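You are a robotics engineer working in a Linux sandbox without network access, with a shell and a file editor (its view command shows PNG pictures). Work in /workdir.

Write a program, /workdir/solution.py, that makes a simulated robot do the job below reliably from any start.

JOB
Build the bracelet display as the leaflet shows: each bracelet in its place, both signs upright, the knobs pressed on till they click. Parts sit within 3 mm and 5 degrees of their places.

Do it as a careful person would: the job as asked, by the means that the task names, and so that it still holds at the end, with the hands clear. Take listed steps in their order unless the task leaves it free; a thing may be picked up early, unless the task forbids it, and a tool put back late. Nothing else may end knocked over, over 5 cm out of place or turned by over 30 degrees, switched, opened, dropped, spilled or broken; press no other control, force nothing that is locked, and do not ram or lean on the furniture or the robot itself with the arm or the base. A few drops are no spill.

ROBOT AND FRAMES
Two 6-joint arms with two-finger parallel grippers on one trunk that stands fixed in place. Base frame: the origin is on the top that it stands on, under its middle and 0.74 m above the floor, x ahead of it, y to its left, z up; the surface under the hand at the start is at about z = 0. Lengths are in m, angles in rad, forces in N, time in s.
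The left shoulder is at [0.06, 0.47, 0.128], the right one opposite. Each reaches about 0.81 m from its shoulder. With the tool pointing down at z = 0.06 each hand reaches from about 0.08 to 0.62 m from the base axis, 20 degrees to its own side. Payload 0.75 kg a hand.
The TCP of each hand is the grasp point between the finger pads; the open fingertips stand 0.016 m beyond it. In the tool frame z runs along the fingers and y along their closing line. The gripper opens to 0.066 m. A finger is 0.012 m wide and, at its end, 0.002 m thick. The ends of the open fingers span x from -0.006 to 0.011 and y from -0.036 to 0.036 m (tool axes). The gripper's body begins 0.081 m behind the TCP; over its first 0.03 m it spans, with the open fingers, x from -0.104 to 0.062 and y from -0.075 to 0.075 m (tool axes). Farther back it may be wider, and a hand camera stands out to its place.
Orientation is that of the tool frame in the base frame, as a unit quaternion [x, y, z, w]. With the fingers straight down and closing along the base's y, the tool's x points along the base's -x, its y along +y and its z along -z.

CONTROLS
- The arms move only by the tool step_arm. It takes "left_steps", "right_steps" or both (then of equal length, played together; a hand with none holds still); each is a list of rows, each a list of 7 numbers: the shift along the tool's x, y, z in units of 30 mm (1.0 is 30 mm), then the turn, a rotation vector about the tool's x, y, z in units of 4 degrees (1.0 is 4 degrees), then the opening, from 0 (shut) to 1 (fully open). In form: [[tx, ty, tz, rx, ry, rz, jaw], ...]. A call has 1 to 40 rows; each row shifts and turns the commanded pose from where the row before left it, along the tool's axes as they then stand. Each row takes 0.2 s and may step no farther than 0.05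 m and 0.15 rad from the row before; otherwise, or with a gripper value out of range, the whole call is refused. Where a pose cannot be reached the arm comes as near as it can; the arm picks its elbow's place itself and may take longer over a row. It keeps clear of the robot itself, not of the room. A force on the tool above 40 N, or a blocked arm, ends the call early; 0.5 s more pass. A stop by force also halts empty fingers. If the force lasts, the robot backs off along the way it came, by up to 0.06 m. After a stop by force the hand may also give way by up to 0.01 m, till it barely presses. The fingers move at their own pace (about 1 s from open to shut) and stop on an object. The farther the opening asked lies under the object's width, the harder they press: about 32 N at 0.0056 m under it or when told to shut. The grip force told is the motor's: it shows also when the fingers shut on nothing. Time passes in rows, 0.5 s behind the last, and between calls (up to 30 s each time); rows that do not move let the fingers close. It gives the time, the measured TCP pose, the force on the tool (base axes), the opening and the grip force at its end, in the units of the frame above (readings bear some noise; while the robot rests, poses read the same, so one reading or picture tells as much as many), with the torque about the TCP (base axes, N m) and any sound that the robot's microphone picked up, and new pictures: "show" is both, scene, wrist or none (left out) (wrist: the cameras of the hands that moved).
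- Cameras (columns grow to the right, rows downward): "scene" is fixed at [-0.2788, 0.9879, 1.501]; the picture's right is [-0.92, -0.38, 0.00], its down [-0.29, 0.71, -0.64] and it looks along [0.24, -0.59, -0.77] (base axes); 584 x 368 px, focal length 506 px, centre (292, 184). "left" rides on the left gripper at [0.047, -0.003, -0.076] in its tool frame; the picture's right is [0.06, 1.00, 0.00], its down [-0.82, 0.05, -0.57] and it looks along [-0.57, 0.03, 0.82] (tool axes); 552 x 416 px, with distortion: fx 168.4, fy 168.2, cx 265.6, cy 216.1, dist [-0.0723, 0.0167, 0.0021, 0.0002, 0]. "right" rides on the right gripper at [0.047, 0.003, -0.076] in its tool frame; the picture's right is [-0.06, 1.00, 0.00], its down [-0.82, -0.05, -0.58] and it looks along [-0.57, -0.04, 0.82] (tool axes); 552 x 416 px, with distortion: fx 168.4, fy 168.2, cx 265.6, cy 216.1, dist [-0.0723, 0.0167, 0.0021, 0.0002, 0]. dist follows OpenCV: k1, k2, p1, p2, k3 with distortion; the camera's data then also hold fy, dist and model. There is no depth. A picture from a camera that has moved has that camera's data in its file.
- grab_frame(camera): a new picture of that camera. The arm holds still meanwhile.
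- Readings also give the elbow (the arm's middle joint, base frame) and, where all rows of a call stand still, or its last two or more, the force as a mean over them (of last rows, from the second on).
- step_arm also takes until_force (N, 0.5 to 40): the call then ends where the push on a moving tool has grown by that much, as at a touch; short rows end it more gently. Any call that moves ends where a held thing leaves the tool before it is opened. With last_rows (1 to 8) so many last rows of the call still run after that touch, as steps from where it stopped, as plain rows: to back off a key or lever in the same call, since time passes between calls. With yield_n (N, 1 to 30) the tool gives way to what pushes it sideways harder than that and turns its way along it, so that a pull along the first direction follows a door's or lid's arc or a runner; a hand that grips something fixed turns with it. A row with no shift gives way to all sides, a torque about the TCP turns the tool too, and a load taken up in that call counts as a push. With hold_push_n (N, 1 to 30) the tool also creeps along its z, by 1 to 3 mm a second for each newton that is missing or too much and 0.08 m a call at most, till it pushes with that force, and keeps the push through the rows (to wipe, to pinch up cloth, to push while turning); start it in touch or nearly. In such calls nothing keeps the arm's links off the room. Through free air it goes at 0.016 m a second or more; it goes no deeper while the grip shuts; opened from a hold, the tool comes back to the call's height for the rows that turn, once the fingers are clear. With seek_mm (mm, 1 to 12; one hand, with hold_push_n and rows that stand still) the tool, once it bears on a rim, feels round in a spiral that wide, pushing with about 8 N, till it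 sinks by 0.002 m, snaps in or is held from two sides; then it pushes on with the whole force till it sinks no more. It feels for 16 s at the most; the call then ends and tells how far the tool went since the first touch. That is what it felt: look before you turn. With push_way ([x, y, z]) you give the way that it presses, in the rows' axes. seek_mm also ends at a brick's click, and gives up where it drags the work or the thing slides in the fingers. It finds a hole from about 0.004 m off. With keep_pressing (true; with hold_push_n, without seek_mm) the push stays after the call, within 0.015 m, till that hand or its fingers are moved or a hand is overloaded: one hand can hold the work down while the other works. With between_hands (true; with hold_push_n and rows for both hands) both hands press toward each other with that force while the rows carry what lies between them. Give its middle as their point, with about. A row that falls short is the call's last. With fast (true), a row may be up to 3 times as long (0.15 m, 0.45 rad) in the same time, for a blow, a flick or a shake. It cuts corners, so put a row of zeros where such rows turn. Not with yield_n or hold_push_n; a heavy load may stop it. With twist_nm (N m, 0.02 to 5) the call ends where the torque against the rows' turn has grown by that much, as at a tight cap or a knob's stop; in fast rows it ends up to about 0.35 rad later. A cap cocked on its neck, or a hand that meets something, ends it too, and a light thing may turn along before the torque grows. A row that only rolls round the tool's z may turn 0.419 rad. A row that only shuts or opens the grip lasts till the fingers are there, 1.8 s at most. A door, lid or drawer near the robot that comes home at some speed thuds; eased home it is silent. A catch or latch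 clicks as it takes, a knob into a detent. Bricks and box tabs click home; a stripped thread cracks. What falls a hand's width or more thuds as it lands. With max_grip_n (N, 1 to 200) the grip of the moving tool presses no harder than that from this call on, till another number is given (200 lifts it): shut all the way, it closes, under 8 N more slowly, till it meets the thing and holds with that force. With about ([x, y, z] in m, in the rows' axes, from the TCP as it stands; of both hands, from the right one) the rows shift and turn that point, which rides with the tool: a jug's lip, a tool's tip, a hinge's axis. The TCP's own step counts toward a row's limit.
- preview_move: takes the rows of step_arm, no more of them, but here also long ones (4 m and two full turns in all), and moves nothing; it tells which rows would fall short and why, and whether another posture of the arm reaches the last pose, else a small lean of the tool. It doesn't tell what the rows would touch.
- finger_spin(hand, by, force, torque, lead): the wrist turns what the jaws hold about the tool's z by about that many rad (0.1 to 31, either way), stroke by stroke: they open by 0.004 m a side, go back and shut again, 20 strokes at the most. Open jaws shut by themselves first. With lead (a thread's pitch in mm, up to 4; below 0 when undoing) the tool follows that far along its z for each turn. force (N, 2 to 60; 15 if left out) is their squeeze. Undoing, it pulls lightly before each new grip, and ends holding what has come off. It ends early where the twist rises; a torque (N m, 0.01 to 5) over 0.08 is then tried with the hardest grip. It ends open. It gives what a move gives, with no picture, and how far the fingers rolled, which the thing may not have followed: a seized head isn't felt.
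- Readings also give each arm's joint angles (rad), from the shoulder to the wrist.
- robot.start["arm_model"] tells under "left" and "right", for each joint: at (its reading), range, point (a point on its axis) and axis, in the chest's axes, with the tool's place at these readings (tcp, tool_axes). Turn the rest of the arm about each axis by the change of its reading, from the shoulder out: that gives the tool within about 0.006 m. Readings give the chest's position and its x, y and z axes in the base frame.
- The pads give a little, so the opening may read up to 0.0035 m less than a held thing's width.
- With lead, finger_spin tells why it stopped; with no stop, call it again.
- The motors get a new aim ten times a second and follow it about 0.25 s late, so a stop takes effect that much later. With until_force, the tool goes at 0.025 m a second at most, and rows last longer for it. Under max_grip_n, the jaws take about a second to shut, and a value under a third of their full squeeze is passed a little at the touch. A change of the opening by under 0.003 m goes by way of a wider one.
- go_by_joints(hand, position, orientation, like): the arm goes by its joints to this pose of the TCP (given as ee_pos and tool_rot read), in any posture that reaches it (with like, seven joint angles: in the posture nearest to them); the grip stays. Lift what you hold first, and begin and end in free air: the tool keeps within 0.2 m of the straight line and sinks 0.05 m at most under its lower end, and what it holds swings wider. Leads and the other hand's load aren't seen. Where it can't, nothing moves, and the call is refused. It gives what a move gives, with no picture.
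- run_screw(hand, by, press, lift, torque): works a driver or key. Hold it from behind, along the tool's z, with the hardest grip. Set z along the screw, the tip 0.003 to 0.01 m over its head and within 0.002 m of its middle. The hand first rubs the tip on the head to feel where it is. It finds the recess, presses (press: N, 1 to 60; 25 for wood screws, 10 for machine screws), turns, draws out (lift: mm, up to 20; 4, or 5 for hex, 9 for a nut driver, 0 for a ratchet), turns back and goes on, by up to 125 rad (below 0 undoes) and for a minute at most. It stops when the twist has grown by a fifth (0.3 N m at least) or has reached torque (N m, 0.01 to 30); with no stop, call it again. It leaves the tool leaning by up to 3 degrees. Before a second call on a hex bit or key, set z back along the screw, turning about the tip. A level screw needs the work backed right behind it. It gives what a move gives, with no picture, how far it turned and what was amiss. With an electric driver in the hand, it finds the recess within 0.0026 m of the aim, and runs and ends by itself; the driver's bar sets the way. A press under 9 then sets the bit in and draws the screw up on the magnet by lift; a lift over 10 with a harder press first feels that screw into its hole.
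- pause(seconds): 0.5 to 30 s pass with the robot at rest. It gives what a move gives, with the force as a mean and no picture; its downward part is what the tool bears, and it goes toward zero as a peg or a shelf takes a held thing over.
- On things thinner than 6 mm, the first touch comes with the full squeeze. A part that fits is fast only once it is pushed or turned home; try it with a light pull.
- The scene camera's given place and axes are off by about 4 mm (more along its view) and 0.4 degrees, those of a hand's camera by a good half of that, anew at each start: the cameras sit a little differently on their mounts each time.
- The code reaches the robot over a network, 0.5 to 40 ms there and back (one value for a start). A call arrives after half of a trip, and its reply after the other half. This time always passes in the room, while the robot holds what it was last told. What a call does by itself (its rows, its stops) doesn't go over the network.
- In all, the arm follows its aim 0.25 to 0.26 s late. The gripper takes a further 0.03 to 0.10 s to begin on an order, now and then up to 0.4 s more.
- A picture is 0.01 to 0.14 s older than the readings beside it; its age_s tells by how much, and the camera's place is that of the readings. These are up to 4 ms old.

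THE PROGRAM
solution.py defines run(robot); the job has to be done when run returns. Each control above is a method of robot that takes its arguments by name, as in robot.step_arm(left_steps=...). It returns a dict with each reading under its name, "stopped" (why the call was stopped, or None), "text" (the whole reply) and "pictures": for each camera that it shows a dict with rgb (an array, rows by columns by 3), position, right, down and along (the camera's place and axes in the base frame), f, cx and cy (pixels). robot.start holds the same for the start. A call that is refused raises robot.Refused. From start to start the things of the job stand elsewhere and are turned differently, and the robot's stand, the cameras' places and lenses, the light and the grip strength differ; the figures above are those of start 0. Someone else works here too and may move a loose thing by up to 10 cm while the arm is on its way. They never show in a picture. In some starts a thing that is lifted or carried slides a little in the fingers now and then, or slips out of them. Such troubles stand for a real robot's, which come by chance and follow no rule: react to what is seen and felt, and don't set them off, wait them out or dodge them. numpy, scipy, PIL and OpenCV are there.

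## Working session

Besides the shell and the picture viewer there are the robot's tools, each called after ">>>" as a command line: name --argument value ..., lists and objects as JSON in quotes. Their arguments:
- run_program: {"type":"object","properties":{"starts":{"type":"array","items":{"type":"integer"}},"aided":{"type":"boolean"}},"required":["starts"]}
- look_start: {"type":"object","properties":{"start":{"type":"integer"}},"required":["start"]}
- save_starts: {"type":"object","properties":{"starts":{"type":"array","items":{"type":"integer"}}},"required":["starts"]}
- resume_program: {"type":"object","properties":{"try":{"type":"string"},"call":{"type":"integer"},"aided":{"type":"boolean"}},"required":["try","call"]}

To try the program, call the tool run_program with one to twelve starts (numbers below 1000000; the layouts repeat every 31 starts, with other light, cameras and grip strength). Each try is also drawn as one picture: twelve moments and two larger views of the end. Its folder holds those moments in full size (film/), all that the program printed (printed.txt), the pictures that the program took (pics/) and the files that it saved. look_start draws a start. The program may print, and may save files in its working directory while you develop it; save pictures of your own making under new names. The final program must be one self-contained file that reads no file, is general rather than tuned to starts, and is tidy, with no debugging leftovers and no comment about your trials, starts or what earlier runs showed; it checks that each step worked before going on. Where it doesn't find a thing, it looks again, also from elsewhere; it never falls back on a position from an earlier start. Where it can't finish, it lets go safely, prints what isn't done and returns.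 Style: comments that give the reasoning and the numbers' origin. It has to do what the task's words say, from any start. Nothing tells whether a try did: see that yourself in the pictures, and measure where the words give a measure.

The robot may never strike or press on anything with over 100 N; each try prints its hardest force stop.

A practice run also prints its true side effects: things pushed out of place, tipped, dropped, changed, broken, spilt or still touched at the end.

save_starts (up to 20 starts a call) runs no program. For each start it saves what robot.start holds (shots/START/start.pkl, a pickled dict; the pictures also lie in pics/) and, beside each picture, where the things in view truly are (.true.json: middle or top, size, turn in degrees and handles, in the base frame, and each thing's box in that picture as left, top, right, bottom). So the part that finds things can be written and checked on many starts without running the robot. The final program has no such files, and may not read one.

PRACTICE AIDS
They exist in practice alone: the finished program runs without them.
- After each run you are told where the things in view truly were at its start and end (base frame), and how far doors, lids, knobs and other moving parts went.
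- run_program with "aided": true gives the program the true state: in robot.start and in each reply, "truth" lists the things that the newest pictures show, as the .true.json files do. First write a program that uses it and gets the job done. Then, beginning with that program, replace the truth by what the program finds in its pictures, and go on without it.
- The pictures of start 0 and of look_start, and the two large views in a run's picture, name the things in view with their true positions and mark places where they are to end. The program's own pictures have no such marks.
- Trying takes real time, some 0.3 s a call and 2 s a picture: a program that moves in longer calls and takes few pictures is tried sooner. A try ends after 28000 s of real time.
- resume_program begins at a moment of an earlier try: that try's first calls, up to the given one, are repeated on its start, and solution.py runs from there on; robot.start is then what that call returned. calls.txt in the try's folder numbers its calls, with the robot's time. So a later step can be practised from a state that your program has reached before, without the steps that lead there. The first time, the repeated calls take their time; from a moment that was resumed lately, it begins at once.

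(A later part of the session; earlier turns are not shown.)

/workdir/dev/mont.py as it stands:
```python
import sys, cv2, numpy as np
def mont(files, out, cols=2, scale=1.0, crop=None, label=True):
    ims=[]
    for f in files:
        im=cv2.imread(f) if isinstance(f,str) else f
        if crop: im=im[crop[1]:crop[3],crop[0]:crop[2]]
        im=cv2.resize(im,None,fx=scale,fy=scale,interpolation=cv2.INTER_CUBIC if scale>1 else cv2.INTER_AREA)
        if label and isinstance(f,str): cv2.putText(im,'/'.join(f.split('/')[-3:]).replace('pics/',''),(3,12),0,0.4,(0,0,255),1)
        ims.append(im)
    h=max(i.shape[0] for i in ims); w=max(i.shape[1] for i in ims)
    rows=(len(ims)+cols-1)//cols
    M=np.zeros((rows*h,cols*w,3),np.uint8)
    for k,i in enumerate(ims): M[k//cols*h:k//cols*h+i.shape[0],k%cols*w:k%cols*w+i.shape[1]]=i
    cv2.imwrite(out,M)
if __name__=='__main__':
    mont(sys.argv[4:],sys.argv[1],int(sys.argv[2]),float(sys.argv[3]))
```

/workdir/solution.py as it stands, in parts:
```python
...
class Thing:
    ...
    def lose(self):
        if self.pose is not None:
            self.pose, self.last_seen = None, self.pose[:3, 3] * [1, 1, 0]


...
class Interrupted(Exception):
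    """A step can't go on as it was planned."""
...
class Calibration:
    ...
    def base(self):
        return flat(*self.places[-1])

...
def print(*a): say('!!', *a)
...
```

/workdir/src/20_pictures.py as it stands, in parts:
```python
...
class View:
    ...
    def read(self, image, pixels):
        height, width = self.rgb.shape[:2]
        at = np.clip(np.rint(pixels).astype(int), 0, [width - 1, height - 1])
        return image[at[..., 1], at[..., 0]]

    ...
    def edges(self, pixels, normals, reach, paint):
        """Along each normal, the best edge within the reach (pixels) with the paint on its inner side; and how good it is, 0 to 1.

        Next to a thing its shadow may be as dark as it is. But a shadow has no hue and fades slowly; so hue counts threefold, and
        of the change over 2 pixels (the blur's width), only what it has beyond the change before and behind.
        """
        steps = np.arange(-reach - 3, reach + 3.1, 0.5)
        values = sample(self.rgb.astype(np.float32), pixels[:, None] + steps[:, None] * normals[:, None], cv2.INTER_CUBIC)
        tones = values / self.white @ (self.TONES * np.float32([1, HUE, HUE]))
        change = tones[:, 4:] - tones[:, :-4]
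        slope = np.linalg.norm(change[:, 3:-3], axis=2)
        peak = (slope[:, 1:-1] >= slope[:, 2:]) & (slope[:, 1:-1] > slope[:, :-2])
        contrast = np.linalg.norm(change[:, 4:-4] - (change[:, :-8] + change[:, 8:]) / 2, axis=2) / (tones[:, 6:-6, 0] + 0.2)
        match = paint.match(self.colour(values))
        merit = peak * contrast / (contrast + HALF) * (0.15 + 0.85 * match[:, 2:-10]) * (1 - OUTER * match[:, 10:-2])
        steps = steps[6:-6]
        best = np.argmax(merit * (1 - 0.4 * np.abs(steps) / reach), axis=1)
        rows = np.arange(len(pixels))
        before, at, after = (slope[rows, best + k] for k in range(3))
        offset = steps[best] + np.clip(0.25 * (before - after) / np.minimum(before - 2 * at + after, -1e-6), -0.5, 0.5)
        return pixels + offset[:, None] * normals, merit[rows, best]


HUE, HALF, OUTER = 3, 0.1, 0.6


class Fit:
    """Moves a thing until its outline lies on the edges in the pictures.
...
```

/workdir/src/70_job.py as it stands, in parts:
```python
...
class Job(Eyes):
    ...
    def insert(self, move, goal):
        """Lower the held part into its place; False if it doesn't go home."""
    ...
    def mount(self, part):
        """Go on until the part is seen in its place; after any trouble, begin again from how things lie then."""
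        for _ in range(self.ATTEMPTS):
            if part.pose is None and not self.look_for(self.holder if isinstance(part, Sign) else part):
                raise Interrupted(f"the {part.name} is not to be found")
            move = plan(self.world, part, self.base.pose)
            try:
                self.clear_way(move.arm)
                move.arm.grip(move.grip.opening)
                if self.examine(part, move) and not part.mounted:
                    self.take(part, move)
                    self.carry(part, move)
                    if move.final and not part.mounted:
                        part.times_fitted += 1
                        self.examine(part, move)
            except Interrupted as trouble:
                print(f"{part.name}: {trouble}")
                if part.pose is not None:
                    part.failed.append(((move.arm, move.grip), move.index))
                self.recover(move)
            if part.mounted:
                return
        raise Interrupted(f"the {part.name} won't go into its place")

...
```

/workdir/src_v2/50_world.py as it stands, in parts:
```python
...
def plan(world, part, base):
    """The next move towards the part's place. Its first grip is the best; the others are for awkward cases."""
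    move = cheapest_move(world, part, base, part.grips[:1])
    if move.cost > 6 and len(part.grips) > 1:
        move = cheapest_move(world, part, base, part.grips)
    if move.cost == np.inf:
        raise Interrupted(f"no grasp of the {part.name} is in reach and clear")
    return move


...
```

```bash
cd /workdir && cat dev/main.py mk.sh show.sh dev/off.py
```

```text
# dev harness: logging by wrapping, checkpoints, truth comparison, overlays
RESUME = None
STOP = 99
SKIP = ()
_st = {'k': 0, 'n0': 0}
_print = print
def print(*a): say('!!', *a)
def _v(x): return '[' + ' '.join('%.1f' % v for v in np.ravel(x)) + ']'
def _d(d): return _v(d[:3] * 1e3) + _v(d[3:] / DEG)
def _overlay(what, thing, pose, views):
    k = _st['k'] = _st['k'] + 1; ims = []
    for view in views:
        im = cv2.resize(view.rgb[..., ::-1].copy(), None, fx=2, fy=2, interpolation=cv2.INTER_CUBIC)
        for pieces, _ in thing.faces:
            for p in view.outline(pieces, pose, view.hidden)[1]: cv2.circle(im, tuple(np.rint((p * 2 + .5) * 16).astype(int)), 12, (0, 255, 0), -1, cv2.LINE_AA, 4)
        ims.append(im)
    cv2.imwrite('o%03d_%s_%s.jpg' % (k, what, thing.name.split()[0]), np.hstack(ims), [1, 85])
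    job = _st['job']
    _st['rb'].note('dev', what=what, thing=thing.name, pose=pose, k=k, n=len(views), side=view.arm.side, offsets=view.arm.offsets, mount=view.arm.mount,
                   things=[(t.pose, t.mounted) for t in job.world.things], held=view.arm.held)
    return k
def _truth(thing, pose):
    t = _st['rb'].truth; b = [x for x in t if x['name'] == 'display base']
    if b: _st['b'] = b[0]
    ts = [x for x in t if x['name'] == thing.name]
    if not ts or 'b' not in _st: return ''
    b = _st['b']; M = _st['job'].base.pose @ inverse(flat(b['centre'][0], b['centre'][1], (b['yaw'] + 90) * DEG))
    h = np.vstack(thing.hull()); c = apply(pose, (h.min(0) + h.max(0)) / 2)
    x = min(ts, key=lambda x: np.linalg.norm(apply(M, np.array(x['centre'])) - c))
    yaw = wrap(heading(M) + x['yaw'] * DEG - heading(pose))
    return ' T%s' % _v((apply(M, np.array(x['centre'])) - c) * 1e3) + ('' if isinstance(thing, (Roll, Knob)) else 'y%.0f' % ((yaw if isinstance(thing, Bracelet) else wrap(2 * yaw) / 2) / DEG)) + ('t%d' % x['tilt'] if x['tilt'] else '')
def _wrap(cls, name):
    def deco(f):
        old = getattr(cls, name) if cls else globals()[name]
        new = lambda *a, **k: f(old, *a, **k)
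        setattr(cls, name, new) if cls else globals().__setitem__(name, new)
    return deco
def _measure(old, self, views, pose, others, reach, spreads=None):
    p, s = old(self, views, pose, others, reach, spreads)
    if spreads and not isinstance(self, Base):
        what = 'base' if isinstance(self, Base) else 'last' if spreads == [SNUG] else 'look'
        k = _overlay(what, self, p, views)
        say(' %s#%d %.2f' % (what, k, s), _d(difference(p, pose)) + ('' if what == 'base' else _truth(self, p)), 'k%.0f' % self.knot_shown if isinstance(self, Bracelet) else '')
    return p, s
_wrap(Thing, 'measure')(_measure); _wrap(Bracelet, 'measure')(_measure)
@_wrap(Job, 'see_base')
def _(old, job, views):
    b = job.base.pose; F = globals()['Fit']; fits = []
    globals()['Fit'] = lambda *a, **k: fits.append(F(*a, **k)) or fits[-1]
    try: r = old(job, views)
    finally: globals()['Fit'] = F
    k = _overlay('base', job.base, job.base.pose, views); d = difference(job.base.pose, flat(*b[:2, 3], heading(b)))
    say(' base#%d' % k, '/'.join('%.2f' % f.support for f in fits), _v(d[:3] * 1e3)); return r
def _held(old, self, view, held, lifted):
    p, s = old(self, view, held, lifted); k = _overlay('held', self, view.tool @ p, [view])
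    say(' held#%d %.2f w%.1f' % (k, s, view.opening * 1e3), _d(difference(p, held)) + _truth(self, view.tool @ p)); return p, s
_wrap(Part, 'measure_held')(_held); _wrap(Bracelet, 'measure_held')(_held)
@_wrap(Arm, 'settle')
def _(old, *a, **k):
    e = old(*a, **k)
    if np.hypot(*e[:2]) > 1e-3 or abs(e[2]) > 1.5e-3: say(' settle', _v(e * 1e3))
    return e
@_wrap(Job, 'pass_catch')
def _(old, job, arm, goal, catch):
    n = _st['rb'].n; r = old(job, arm, goal, catch)
    say(' catch%.0f' % (catch * 1e3), 'n%d' % (_st['rb'].n - n), _v((inverse(goal) @ arm.tool() @ arm.held)[:3, 3] * 1e3)); return r
@_wrap(Job, 'insert')
def _(old, job, move, goal):
    arm = move.arm; n = _st['rb'].n; r = old(job, move, goal)
    say(' insert', r, 'n%d' % (_st['rb'].n - n), _v((inverse(goal) @ arm.tool() @ arm.held)[:3, 3] * 1e3), *arm.heard); return r
@_wrap(None, 'plan')
def _(old, world, part, base):
    m = old(world, part, base)
    say('%s c%d %s g%d y%.0f l%.0f $%.1f %s' % (part.name.split()[0], _st['rb'].n + _st['n0'], m.arm.side[0], part.grips.index(m.grip), YAWS[m.index[0]] / DEG, LEANS[m.index[1]] / DEG, m.cost, '' if m.final else 'relay%s' % _v(m.goal[:2, 3] * 1e3))); return m
@_wrap(Job, 'find')
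def _(old, job, thing, *a, **k):
    r = old(job, thing, *a, **k)
    if _st.get('begun') or not r: say('!! find', thing.name, r and _v(thing.pose[:3, 3] * 1e3) + _truth(thing, thing.pose))
    return r
@_wrap(Job, 'begin')
def _(old, job):
    if not RESUME:
        _st['job'] = job; old(job)
        say('begin', [job.calibration.pictures(a) for a in job.arms], len(job.calibration.places))
    else:
        u = _pickle.Unpickler(open('%s/ck%02d.pkl' % RESUME[:2], 'rb')); u.persistent_load = lambda k: globals()[k]
        job.__dict__.update(u.load().__dict__); job.robot = rb = _st['rb']; _st['job'] = job; _st['n0'] = RESUME[2]; job.share_out = lambda: 0
        for a in job.arms: a.robot = rb; a.take(rb.start)
        for p, q in zip(job.parts, parts_in_order()):
            if not p.mounted: p.__dict__.update({k: v for k, v in q.__dict__.items() if k != 'pose'})
    _st['begun'] = True
@_wrap(Job, 'mount')
def _(old, job, part):
    n = job.parts.index(part)
    if n >= STOP or n in SKIP or part.mounted: return
    checkpoint(job, _st['rb'], n); old(job, part)
def checkpoint(job, rb, n):
    keep = job.robot; job.robot = None; so = job.__dict__.pop('share_out', 0)
    for a in job.arms: a.robot = None; a.reply = None
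    ev = job.calibration.evidence; job.calibration.evidence = []
    with open('ck%02d.pkl' % n, 'wb') as f:
        p = _pickle.Pickler(f); names = {id(v): k for k, v in globals().items() if isinstance(v, type) and v.__module__ == __name__}
        p.persistent_id = lambda o: names.get(id(o)); p.dump(job)
    job.robot = keep; job.calibration.evidence = ev
    for a in job.arms: a.robot = keep
    say('CHECKPOINT', n, 'call', rb.n + _st['n0'], 't', rb.t, 'cpu %.0f' % _time.process_time())
@_wrap(None, 'run')
def _(old, robot):
    rb = _st['rb'] = Logged(robot)
    try: old(rb)
    finally:
        _st['t'] = rb.t; r = rb.grab_frame(camera='scene'); say('END t', _st.get('t'), 'cpu %.0f' % _time.process_time())

        say('VERDICT', verdict(rb.truth))
def verdict(t):
    b = [x for x in t if x['name'] == 'display base']
    if not b: return 'no truth'
    B = flat(b[0]['centre'][0], b[0]['centre'][1], (b[0]['yaw'] + 90) * DEG); out = []
    for p in parts_in_order():
        G = B @ p.place; ts = [x for x in t if x['name'] == p.name]
        if not ts: out.append(p.name[:4] + '?'); continue
        x = min(ts, key=lambda x: np.linalg.norm(x['centre'][:2] - G[:2, 3]))
        c = np.array(x['centre']); yaw = x['yaw'] * DEG
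        if isinstance(p, Bracelet): c[:2] -= 0.003 * np.array([np.cos(yaw), np.sin(yaw)])
        dy = wrap((yaw - heading(G)) * len(p.turns)) / len(p.turns) / DEG * (len(p.turns) < 24)
        out.append('%s %.1f/%.0f/%.0f/%d' % (p.name[:4], np.linalg.norm(c[:2] - G[:2, 3]) * 1e3, (x['foot_top_z'][0] - G[2, 3]) * 1e3, dy, x['tilt']))
    return ' '.join(out)
#!/bin/bash
# mk.sh [STOP [rundir checkpoint]] : dev build
cd /workdir
echo "STOP = ${1:-99}" > dev/conf.py
if [ -n "$2" ]; then c=$(grep "^CHECKPOINT $3 " $2/out.txt | head -1 | cut -d' ' -f4); echo "RESUME = ('/workdir/$2', $3, $c)" >> dev/conf.py; echo call $c; fi
[ -n "$SKIP" ] && echo "SKIP = $SKIP" >> dev/conf.py
python3 build.py dev/logtail.py dev/main.py dev/conf.py dev/guard.py && python3 -c "import ast;ast.parse(open('solution.py').read())"
#!/bin/bash
# show.sh rundir [from [count]]
cat $1/out.txt | grep -v '^CHECKPOINT\|^ *[~^]*$' | sed 's/  */ /g; s/-0\.0/0/g; s/\.0\([] ]\)/\1/g; s/\[0 0 0\]//g; s/\([[ -]\)0\./\1./g; s/ $//' | awk '/^ /{printf "%s;",$0;next}{printf "\n%s:",$0}' | cut -c1-${W:-900} | tail -n +${2:-1} | head -${3:-60}; echo
import sys,pickle,json,glob,time; sys.path.insert(0,'/workdir/dev'); sys.path.insert(0,'/workdir')
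from prog import *
from mont import mont
np.set_printoptions(linewidth=200,suppress=True,precision=2)
class Fake:
    def __init__(s,start): s.start=start
def load(run):
    f=open(run+'/log.pkl','rb'); out=[]
    try:
        while True: out.append(pickle.load(f))
    except Exception: pass
    if isinstance(out[0],list): out=[e[:3] for e in out[0]]
    return out
def pic(p):
    return p if p['rgb'].ndim==3 else dict(p,rgb=cv2.imdecode(p['rgb'],1))
def draw(v,items,scale=2,crop=None):
    im=cv2.resize(v.rgb[...,::-1].copy(),None,fx=scale,fy=scale,interpolation=cv2.INTER_CUBIC); allp=[]
    for faces,pose in items:
        for pieces,paint in faces:
            P,px,n=v.outline(pieces,pose,v.hidden); allp.append(px)
            for p in px: cv2.circle(im,tuple(np.rint(((p+.5)*scale-.5)*16).astype(int)),12,(0,255,0),-1,cv2.LINE_AA,4)
    if crop:
        allp=np.vstack(allp); c=(allp.min(0)+allp.max(0))/2 if len(allp) else np.array([276,150])
        im=cv2.getRectSubPix(im,(int(crop[0]*scale),int(crop[1]*scale)),tuple(map(float,c*scale)))
    return im
def replay(run):
    """views of an e2 run with calibration redone; cached"""
    import os
    log=load(run); rb=Fake(log[0][2]); arms={s:Arm(rb,s) for s in('right','left')}; C=Calibration(list(arms.values())); V=[]; truth={}
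    for e in log:
        if e[0]=='note':
            if e[1]=='view': V[-1].tag=e[2]['tag']
            continue
        n,k,r=e; t=r.get('truth',[]) if isinstance(r,dict) else []; t=t['things'] if isinstance(t,dict) else t
        for x in t: truth[(x['name'],round(x['centre'][0],2),round(x['centre'][1],2))]=x
        if 'right_joint angles' in r:
            for A in arms.values(): A.take(r)
        for side,p in r['pictures'].items():
            if side!='scene':
                A=arms[side]; V.append(View(pic(p),A)); V[-1].tag='start'
    truth=list(truth.values()); b=[t for t in truth if t['name']=='display base'][0]
    if os.path.exists(run+'/cal.pkl'): cal=pickle.load(open(run+'/cal.pkl','rb'))
    else:
        for v in V[:2]: C.see_fingers(v)
        for v in V:
            if v.tag=='base' or (v.tag=='survey' and not any(s[0] is v.arm and s[1] is not None for s in C.evidence)):
                v.update()
                if v.tag=='survey':
                    sc,pose=search([v],WALNUT,Base.stencils,np.arange(0,180,6)*DEG,(.15,-.3),(.55,.15),(),1)[0]
                    f=max([Fit(Base.faces,pose@turn(2,a),[v],[.03]*3+[.1]*3,16) for a in(0,np.pi)],key=lambda f:f.support)
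                    if not C.places: C.places.append(np.r_[f.pose[:2,3],heading(f.pose)])
                else: f=Fit(Base.faces,C.base(),[v],[.02]*3+[.06]*3,16)
                if f.support>.6: C.see_base(v,f)
        cal=(C.places,{s:(a.offsets,a.mount) for s,a in arms.items()}); pickle.dump(cal,open(run+'/cal.pkl','wb'))
    for s,a in arms.items(): a.offsets,a.mount=cal[1][s]
    for v in V: v.update()
    return V,truth,flat(*cal[0][-1])
RUNS=['runs/010_start7']+sorted(r for r in glob.glob('runs/011_*') if not r.endswith('12'))
def tpose(t,z=None):
    return flat(t['centre'][0],t['centre'][1],t['yaw']*DEG,t['foot_top_z'][0] if z is None else z)
def target(v,truth):
    ts=[t for t in truth if t['name']==v.tag]
    return min(ts,key=lambda t:np.linalg.norm(v.project(np.array(t['centre']))-[265,110]))
def crop(v,p,w,h,scale):
    c=v.project(np.array(p)); im=cv2.getRectSubPix(v.rgb[...,::-1].copy(),(w,h),tuple(map(float,c)))
    return cv2.resize(im,None,fx=scale,fy=scale,interpolation=cv2.INTER_CUBIC)
def mine(T,B):
    """truth -> my frame through the base; returns function(t,z)->pose"""
    b=[t for t in T if t['name']=='display base'][0]; M=B@inverse(flat(b['centre'][0],b['centre'][1],(b['yaw']+90)*DEG))
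    return lambda t,z=None: M@tpose(t,z)
def rectify(v,pose,u,w,cell):
    """picture on the plane z=0 of pose; columns x in u, rows y in w (mm)"""
    g=grid((u[0]*MM,w[0]*MM),(u[1]*MM,w[1]*MM),cell*MM); px=v.project(apply(pose,g))
    im=sample(v.rgb[...,::-1].copy(),px,cv2.INTER_CUBIC); im[~v.shows(px)]=(255,0,255); return im
def ck(run,n=0):
    import prog
    u=pickle.Unpickler(open('%s/ck%02d.pkl'%(run,n),'rb')); u.persistent_load=lambda k:getattr(prog,k); return u.load()
def allviews(run,job):
    """every hand picture of the run, with the job's calibration"""
    V=[]
    for e in load(run):
        if e[0] in('note','refused'): continue
        r=e[2]
        if 'right_joint angles' in r and e[0]!='grab_frame':
            for a in job.arms: a.take(r)
        for a in job.arms:
            if a.side in r['pictures']: V.append(View(pic(r['pictures'][a.side]),a)); V[-1].truth=r.get('truth')
    return V
def cases(run):
    """{k: (note, views)} of a run with the wrapping harness"""
    log=load(run); rb=Fake(log[0][2]); arms={s:Arm(rb,s) for s in('right','left')}; raw=[]; out={}
    for e in log:
        if e[0]=='refused': continue
        if e[0]=='note':
            n=e[2]; A=arms[n['side']]; A.offsets,A.mount=n['offsets'],n['mount']; V=[]
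            for p,j,o,t in raw[-n['n']:]:
                A.joints,A.opening=j,o; V.append(View(pic(p),A)); V[-1].truth=t['things'] if isinstance(t,dict) else t
            out[n['k']]=(n,V); continue
        r=e[2]
        if e[0]!='grab_frame': last=r
        for s,A in arms.items():
            if s in r['pictures']: A.take(last); raw.append((r['pictures'][s],A.joints,A.opening,r.get('truth')))
    return out
def things(note):
    T=[Base('base'),Leaflet('leaflet'),Holder('sign holder')]+parts_in_order()
    for t,(p,m) in zip(T,note['things']): t.pose,t.mounted=p,m
    return T
```

```bash
cd /workdir && cat dev/ed.py && python3 - <<'E'
import sys; sys.path.insert(0,'dev')
from ed import *
import inspect
s=open('src/20_pictures.py').read()
s=s.replace("np.float32([1, HUE, HUE])","np.float32([1, 3, 3])").replace("(contrast + HALF)","(contrast + 0.1)").replace("(1 - OUTER * match","(1 - 0.6 * match").replace("HUE, HALF, OUTER = 3, 0.1, 0.6\n\n\n","")
open('src/20_pictures.py','w').write(s)
s=open('src/70_job.py').read()
s=s.replace("""            move = plan(self.world, part, self.base.pose)
            try:
""","""            move = plan(self.world, part, self.base.pose)
            if move.cost == np.inf:
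                print(f"{part.name}: no grasp is in reach and clear")
                part.lose()
                continue
            try:
""")
open('src/70_job.py','w').write(s)
s=open('src/50_world.py').read()
s=s.replace("""    if move.cost == np.inf:
        raise Interrupted(f"no grasp of the {part.name} is in reach and clear")
""","")
open('src/50_world.py','w').write(s)
E
./mk.sh && wc solution.py
```

```text
def sub(path, a, b):
    path='/workdir/src/'+path if not path.startswith('/') else path
    s=open(path).read(); assert s.count(a)==1,(path,s.count(a),a); open(path,'w').write(s.replace(a,b))
def cut(path, a, b, new):
    """replace from the start of a up to the start of b (None: the end)"""
    path='/workdir/src/'+path if not path.startswith('/') else path
    s=open(path).read(); i=s.index(a); j=len(s) if b is None else s.index(b,i); open(path,'w').write(s[:i]+new+s[j:])
 1832 12830 98564 solution.py
```

>>> run_program --starts '[0,3]' --aided true

```text
start 0: the program ran to its end; ended at 1146 s after 913 calls; force stops 0; side effects: none; picture: runs/022_start0/film.png
truly, at the start (base frame, m): display base middle [0.36, -0.08, 0.022], turned -90.0 degrees; display roll middle [0.28, 0.149, 0.049], turned 65.0 degrees; display roll middle [0.48, -0.207, 0.049], turned -15.0 degrees; purple bracelet middle [0.018, -0.137, 0.009], turned -16.0 degrees; teal bracelet middle [0.471, 0.236, 0.009], turned -14.0 degrees; pink bracelet middle [0.482, -0.449, 0.009], turned 26.0 degrees; yellow bracelet middle [0.455, 0.115, 0.009], turned -117.0 degrees; white bracelet middle [0.174, 0.138, 0.009], turned -90.0 degrees; grey bracelet middle [0.36, -0.272, 0.009], turned 23.0 degrees; top bar middle [0.2, -0.119, 0.019], turned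 149.0 degrees; header sign middle [0.211, -0.382, 0.035], turned -115.0 degrees; price sign middle [0.156, -0.357, 0.03], turned -115.0 degrees; brass knob middle [0.354, 0.223, 0.011], turned -119.0 degrees; brass knob middle [0.237, 0.022, 0.011], turned 61.0 degrees; bar rest middle [0.193, -0.1, 0.006], turned -78.0 degrees; hand crank middle [0.404, 0.32, 0.031], turned -180.0 degrees
truly, at the end (base frame, m): display base middle [0.358, -0.082, 0.022], turned -89.0 degrees; display roll middle [0.371, -0.019, 0.071], turned 85.0 degrees; display roll middle [0.373, -0.143, 0.071], turned -7.0 degrees; purple bracelet middle [0.369, -0.023, 0.031], turned -164.0 degrees; teal bracelet middle [0.37, -0.141, 0.031], turned 157.0 degrees; pink bracelet middle [0.366, -0.022, 0.049], turned 170.0 degrees; yellow bracelet middle [0.372, -0.142, 0.049], turned -180.0 degrees; white bracelet middle [0.368, -0.018, 0.067], turned 158.0 degrees; grey bracelet middle [0.37, -0.144, 0.067], turned -154.0 degrees; top bar middle [0.372, -0.081, 0.11], turned 91.0 degrees; header sign middle [0.372, -0.08, 0.138], turned 91.0 degrees; price sign middle [0.314, -0.083, 0.042], turned 91.0 degrees; brass knob middle [0.371, -0.019, 0.121], turned -58.0 degrees; brass knob middle [0.373, -0.143, 0.121], turned 109.0 degrees; cover plate middle [0.26, 0.397, 0.013], turned -90.0 degrees; cord hook middle [0.39, 0.475, 0.029], turned -90.0 degrees

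start 3: the program ran to its end; ended at 1062 s after 910 calls; force stops 2, the hardest at 42 N; side effects: none; picture: runs/022_start3/film.png
truly, at the start (base frame, m): display base middle [0.329, -0.088, 0.022], turned -84.0 degrees; display roll middle [0.222, 0.217, 0.049], turned -112.0 degrees; display roll middle [0.396, -0.26, 0.049], turned -112.0 degrees; purple bracelet middle [0.332, -0.434, 0.009], turned -174.0 degrees; teal bracelet middle [0.078, 0.119, 0.009], turned -17.0 degrees; pink bracelet middle [0.052, -0.219, 0.009], turned -169.0 degrees; yellow bracelet middle [0.422, 0.236, 0.009], turned 167.0 degrees; white bracelet middle [0.184, 0.094, 0.009], turned -127.0 degrees; grey bracelet middle [0.21, -0.285, 0.009], turned 164.0 degrees; top bar middle [0.153, -0.136, 0.022], turned -169.0 degrees; header sign middle [0.24, -0.398, 0.035], turned -66.0 degrees; price sign middle [0.185, -0.423, 0.03], turned -66.0 degrees; brass knob middle [0.1, 0.024, 0.011], turned -13.0 degrees; brass knob middle [0.143, 0.004, 0.011], turned 83.0 degrees; leaflet middle [0.581, -0.116, 0.133], turned -89.0 degrees; bar rest middle [0.164, -0.091, 0.006], turned -92.0 degrees
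truly, at the end (base frame, m): display base middle [0.327, -0.087, 0.022], turned -84.0 degrees; display roll middle [0.335, -0.024, 0.071], turned -68.0 degrees; display roll middle [0.348, -0.147, 0.071], turned -94.0 degrees; purple bracelet middle [0.335, -0.027, 0.031], turned -147.0 degrees; teal bracelet middle [0.344, -0.146, 0.031], turned 160.0 degrees; pink bracelet middle [0.334, -0.023, 0.049], turned -173.0 degrees; yellow bracelet middle [0.347, -0.147, 0.049], turned -174.0 degrees; white bracelet middle [0.332, -0.023, 0.067], turned 159.0 degrees; grey bracelet middle [0.346, -0.148, 0.067], turned -148.0 degrees; top bar middle [0.341, -0.086, 0.11], turned -84.0 degrees; header sign middle [0.341, -0.087, 0.135], turned 97.0 degrees; price sign middle [0.283, -0.093, 0.042], turned 96.0 degrees; brass knob middle [0.335, -0.024, 0.121], turned -55.0 degrees; brass knob middle [0.348, -0.147, 0.121], turned 19.0 degrees; cord hook middle [0.34, 0.475, 0.029], turned -90.0 degrees; cord hook middle [0.34, 0.425, 0.029], turned -90.0 degrees
```

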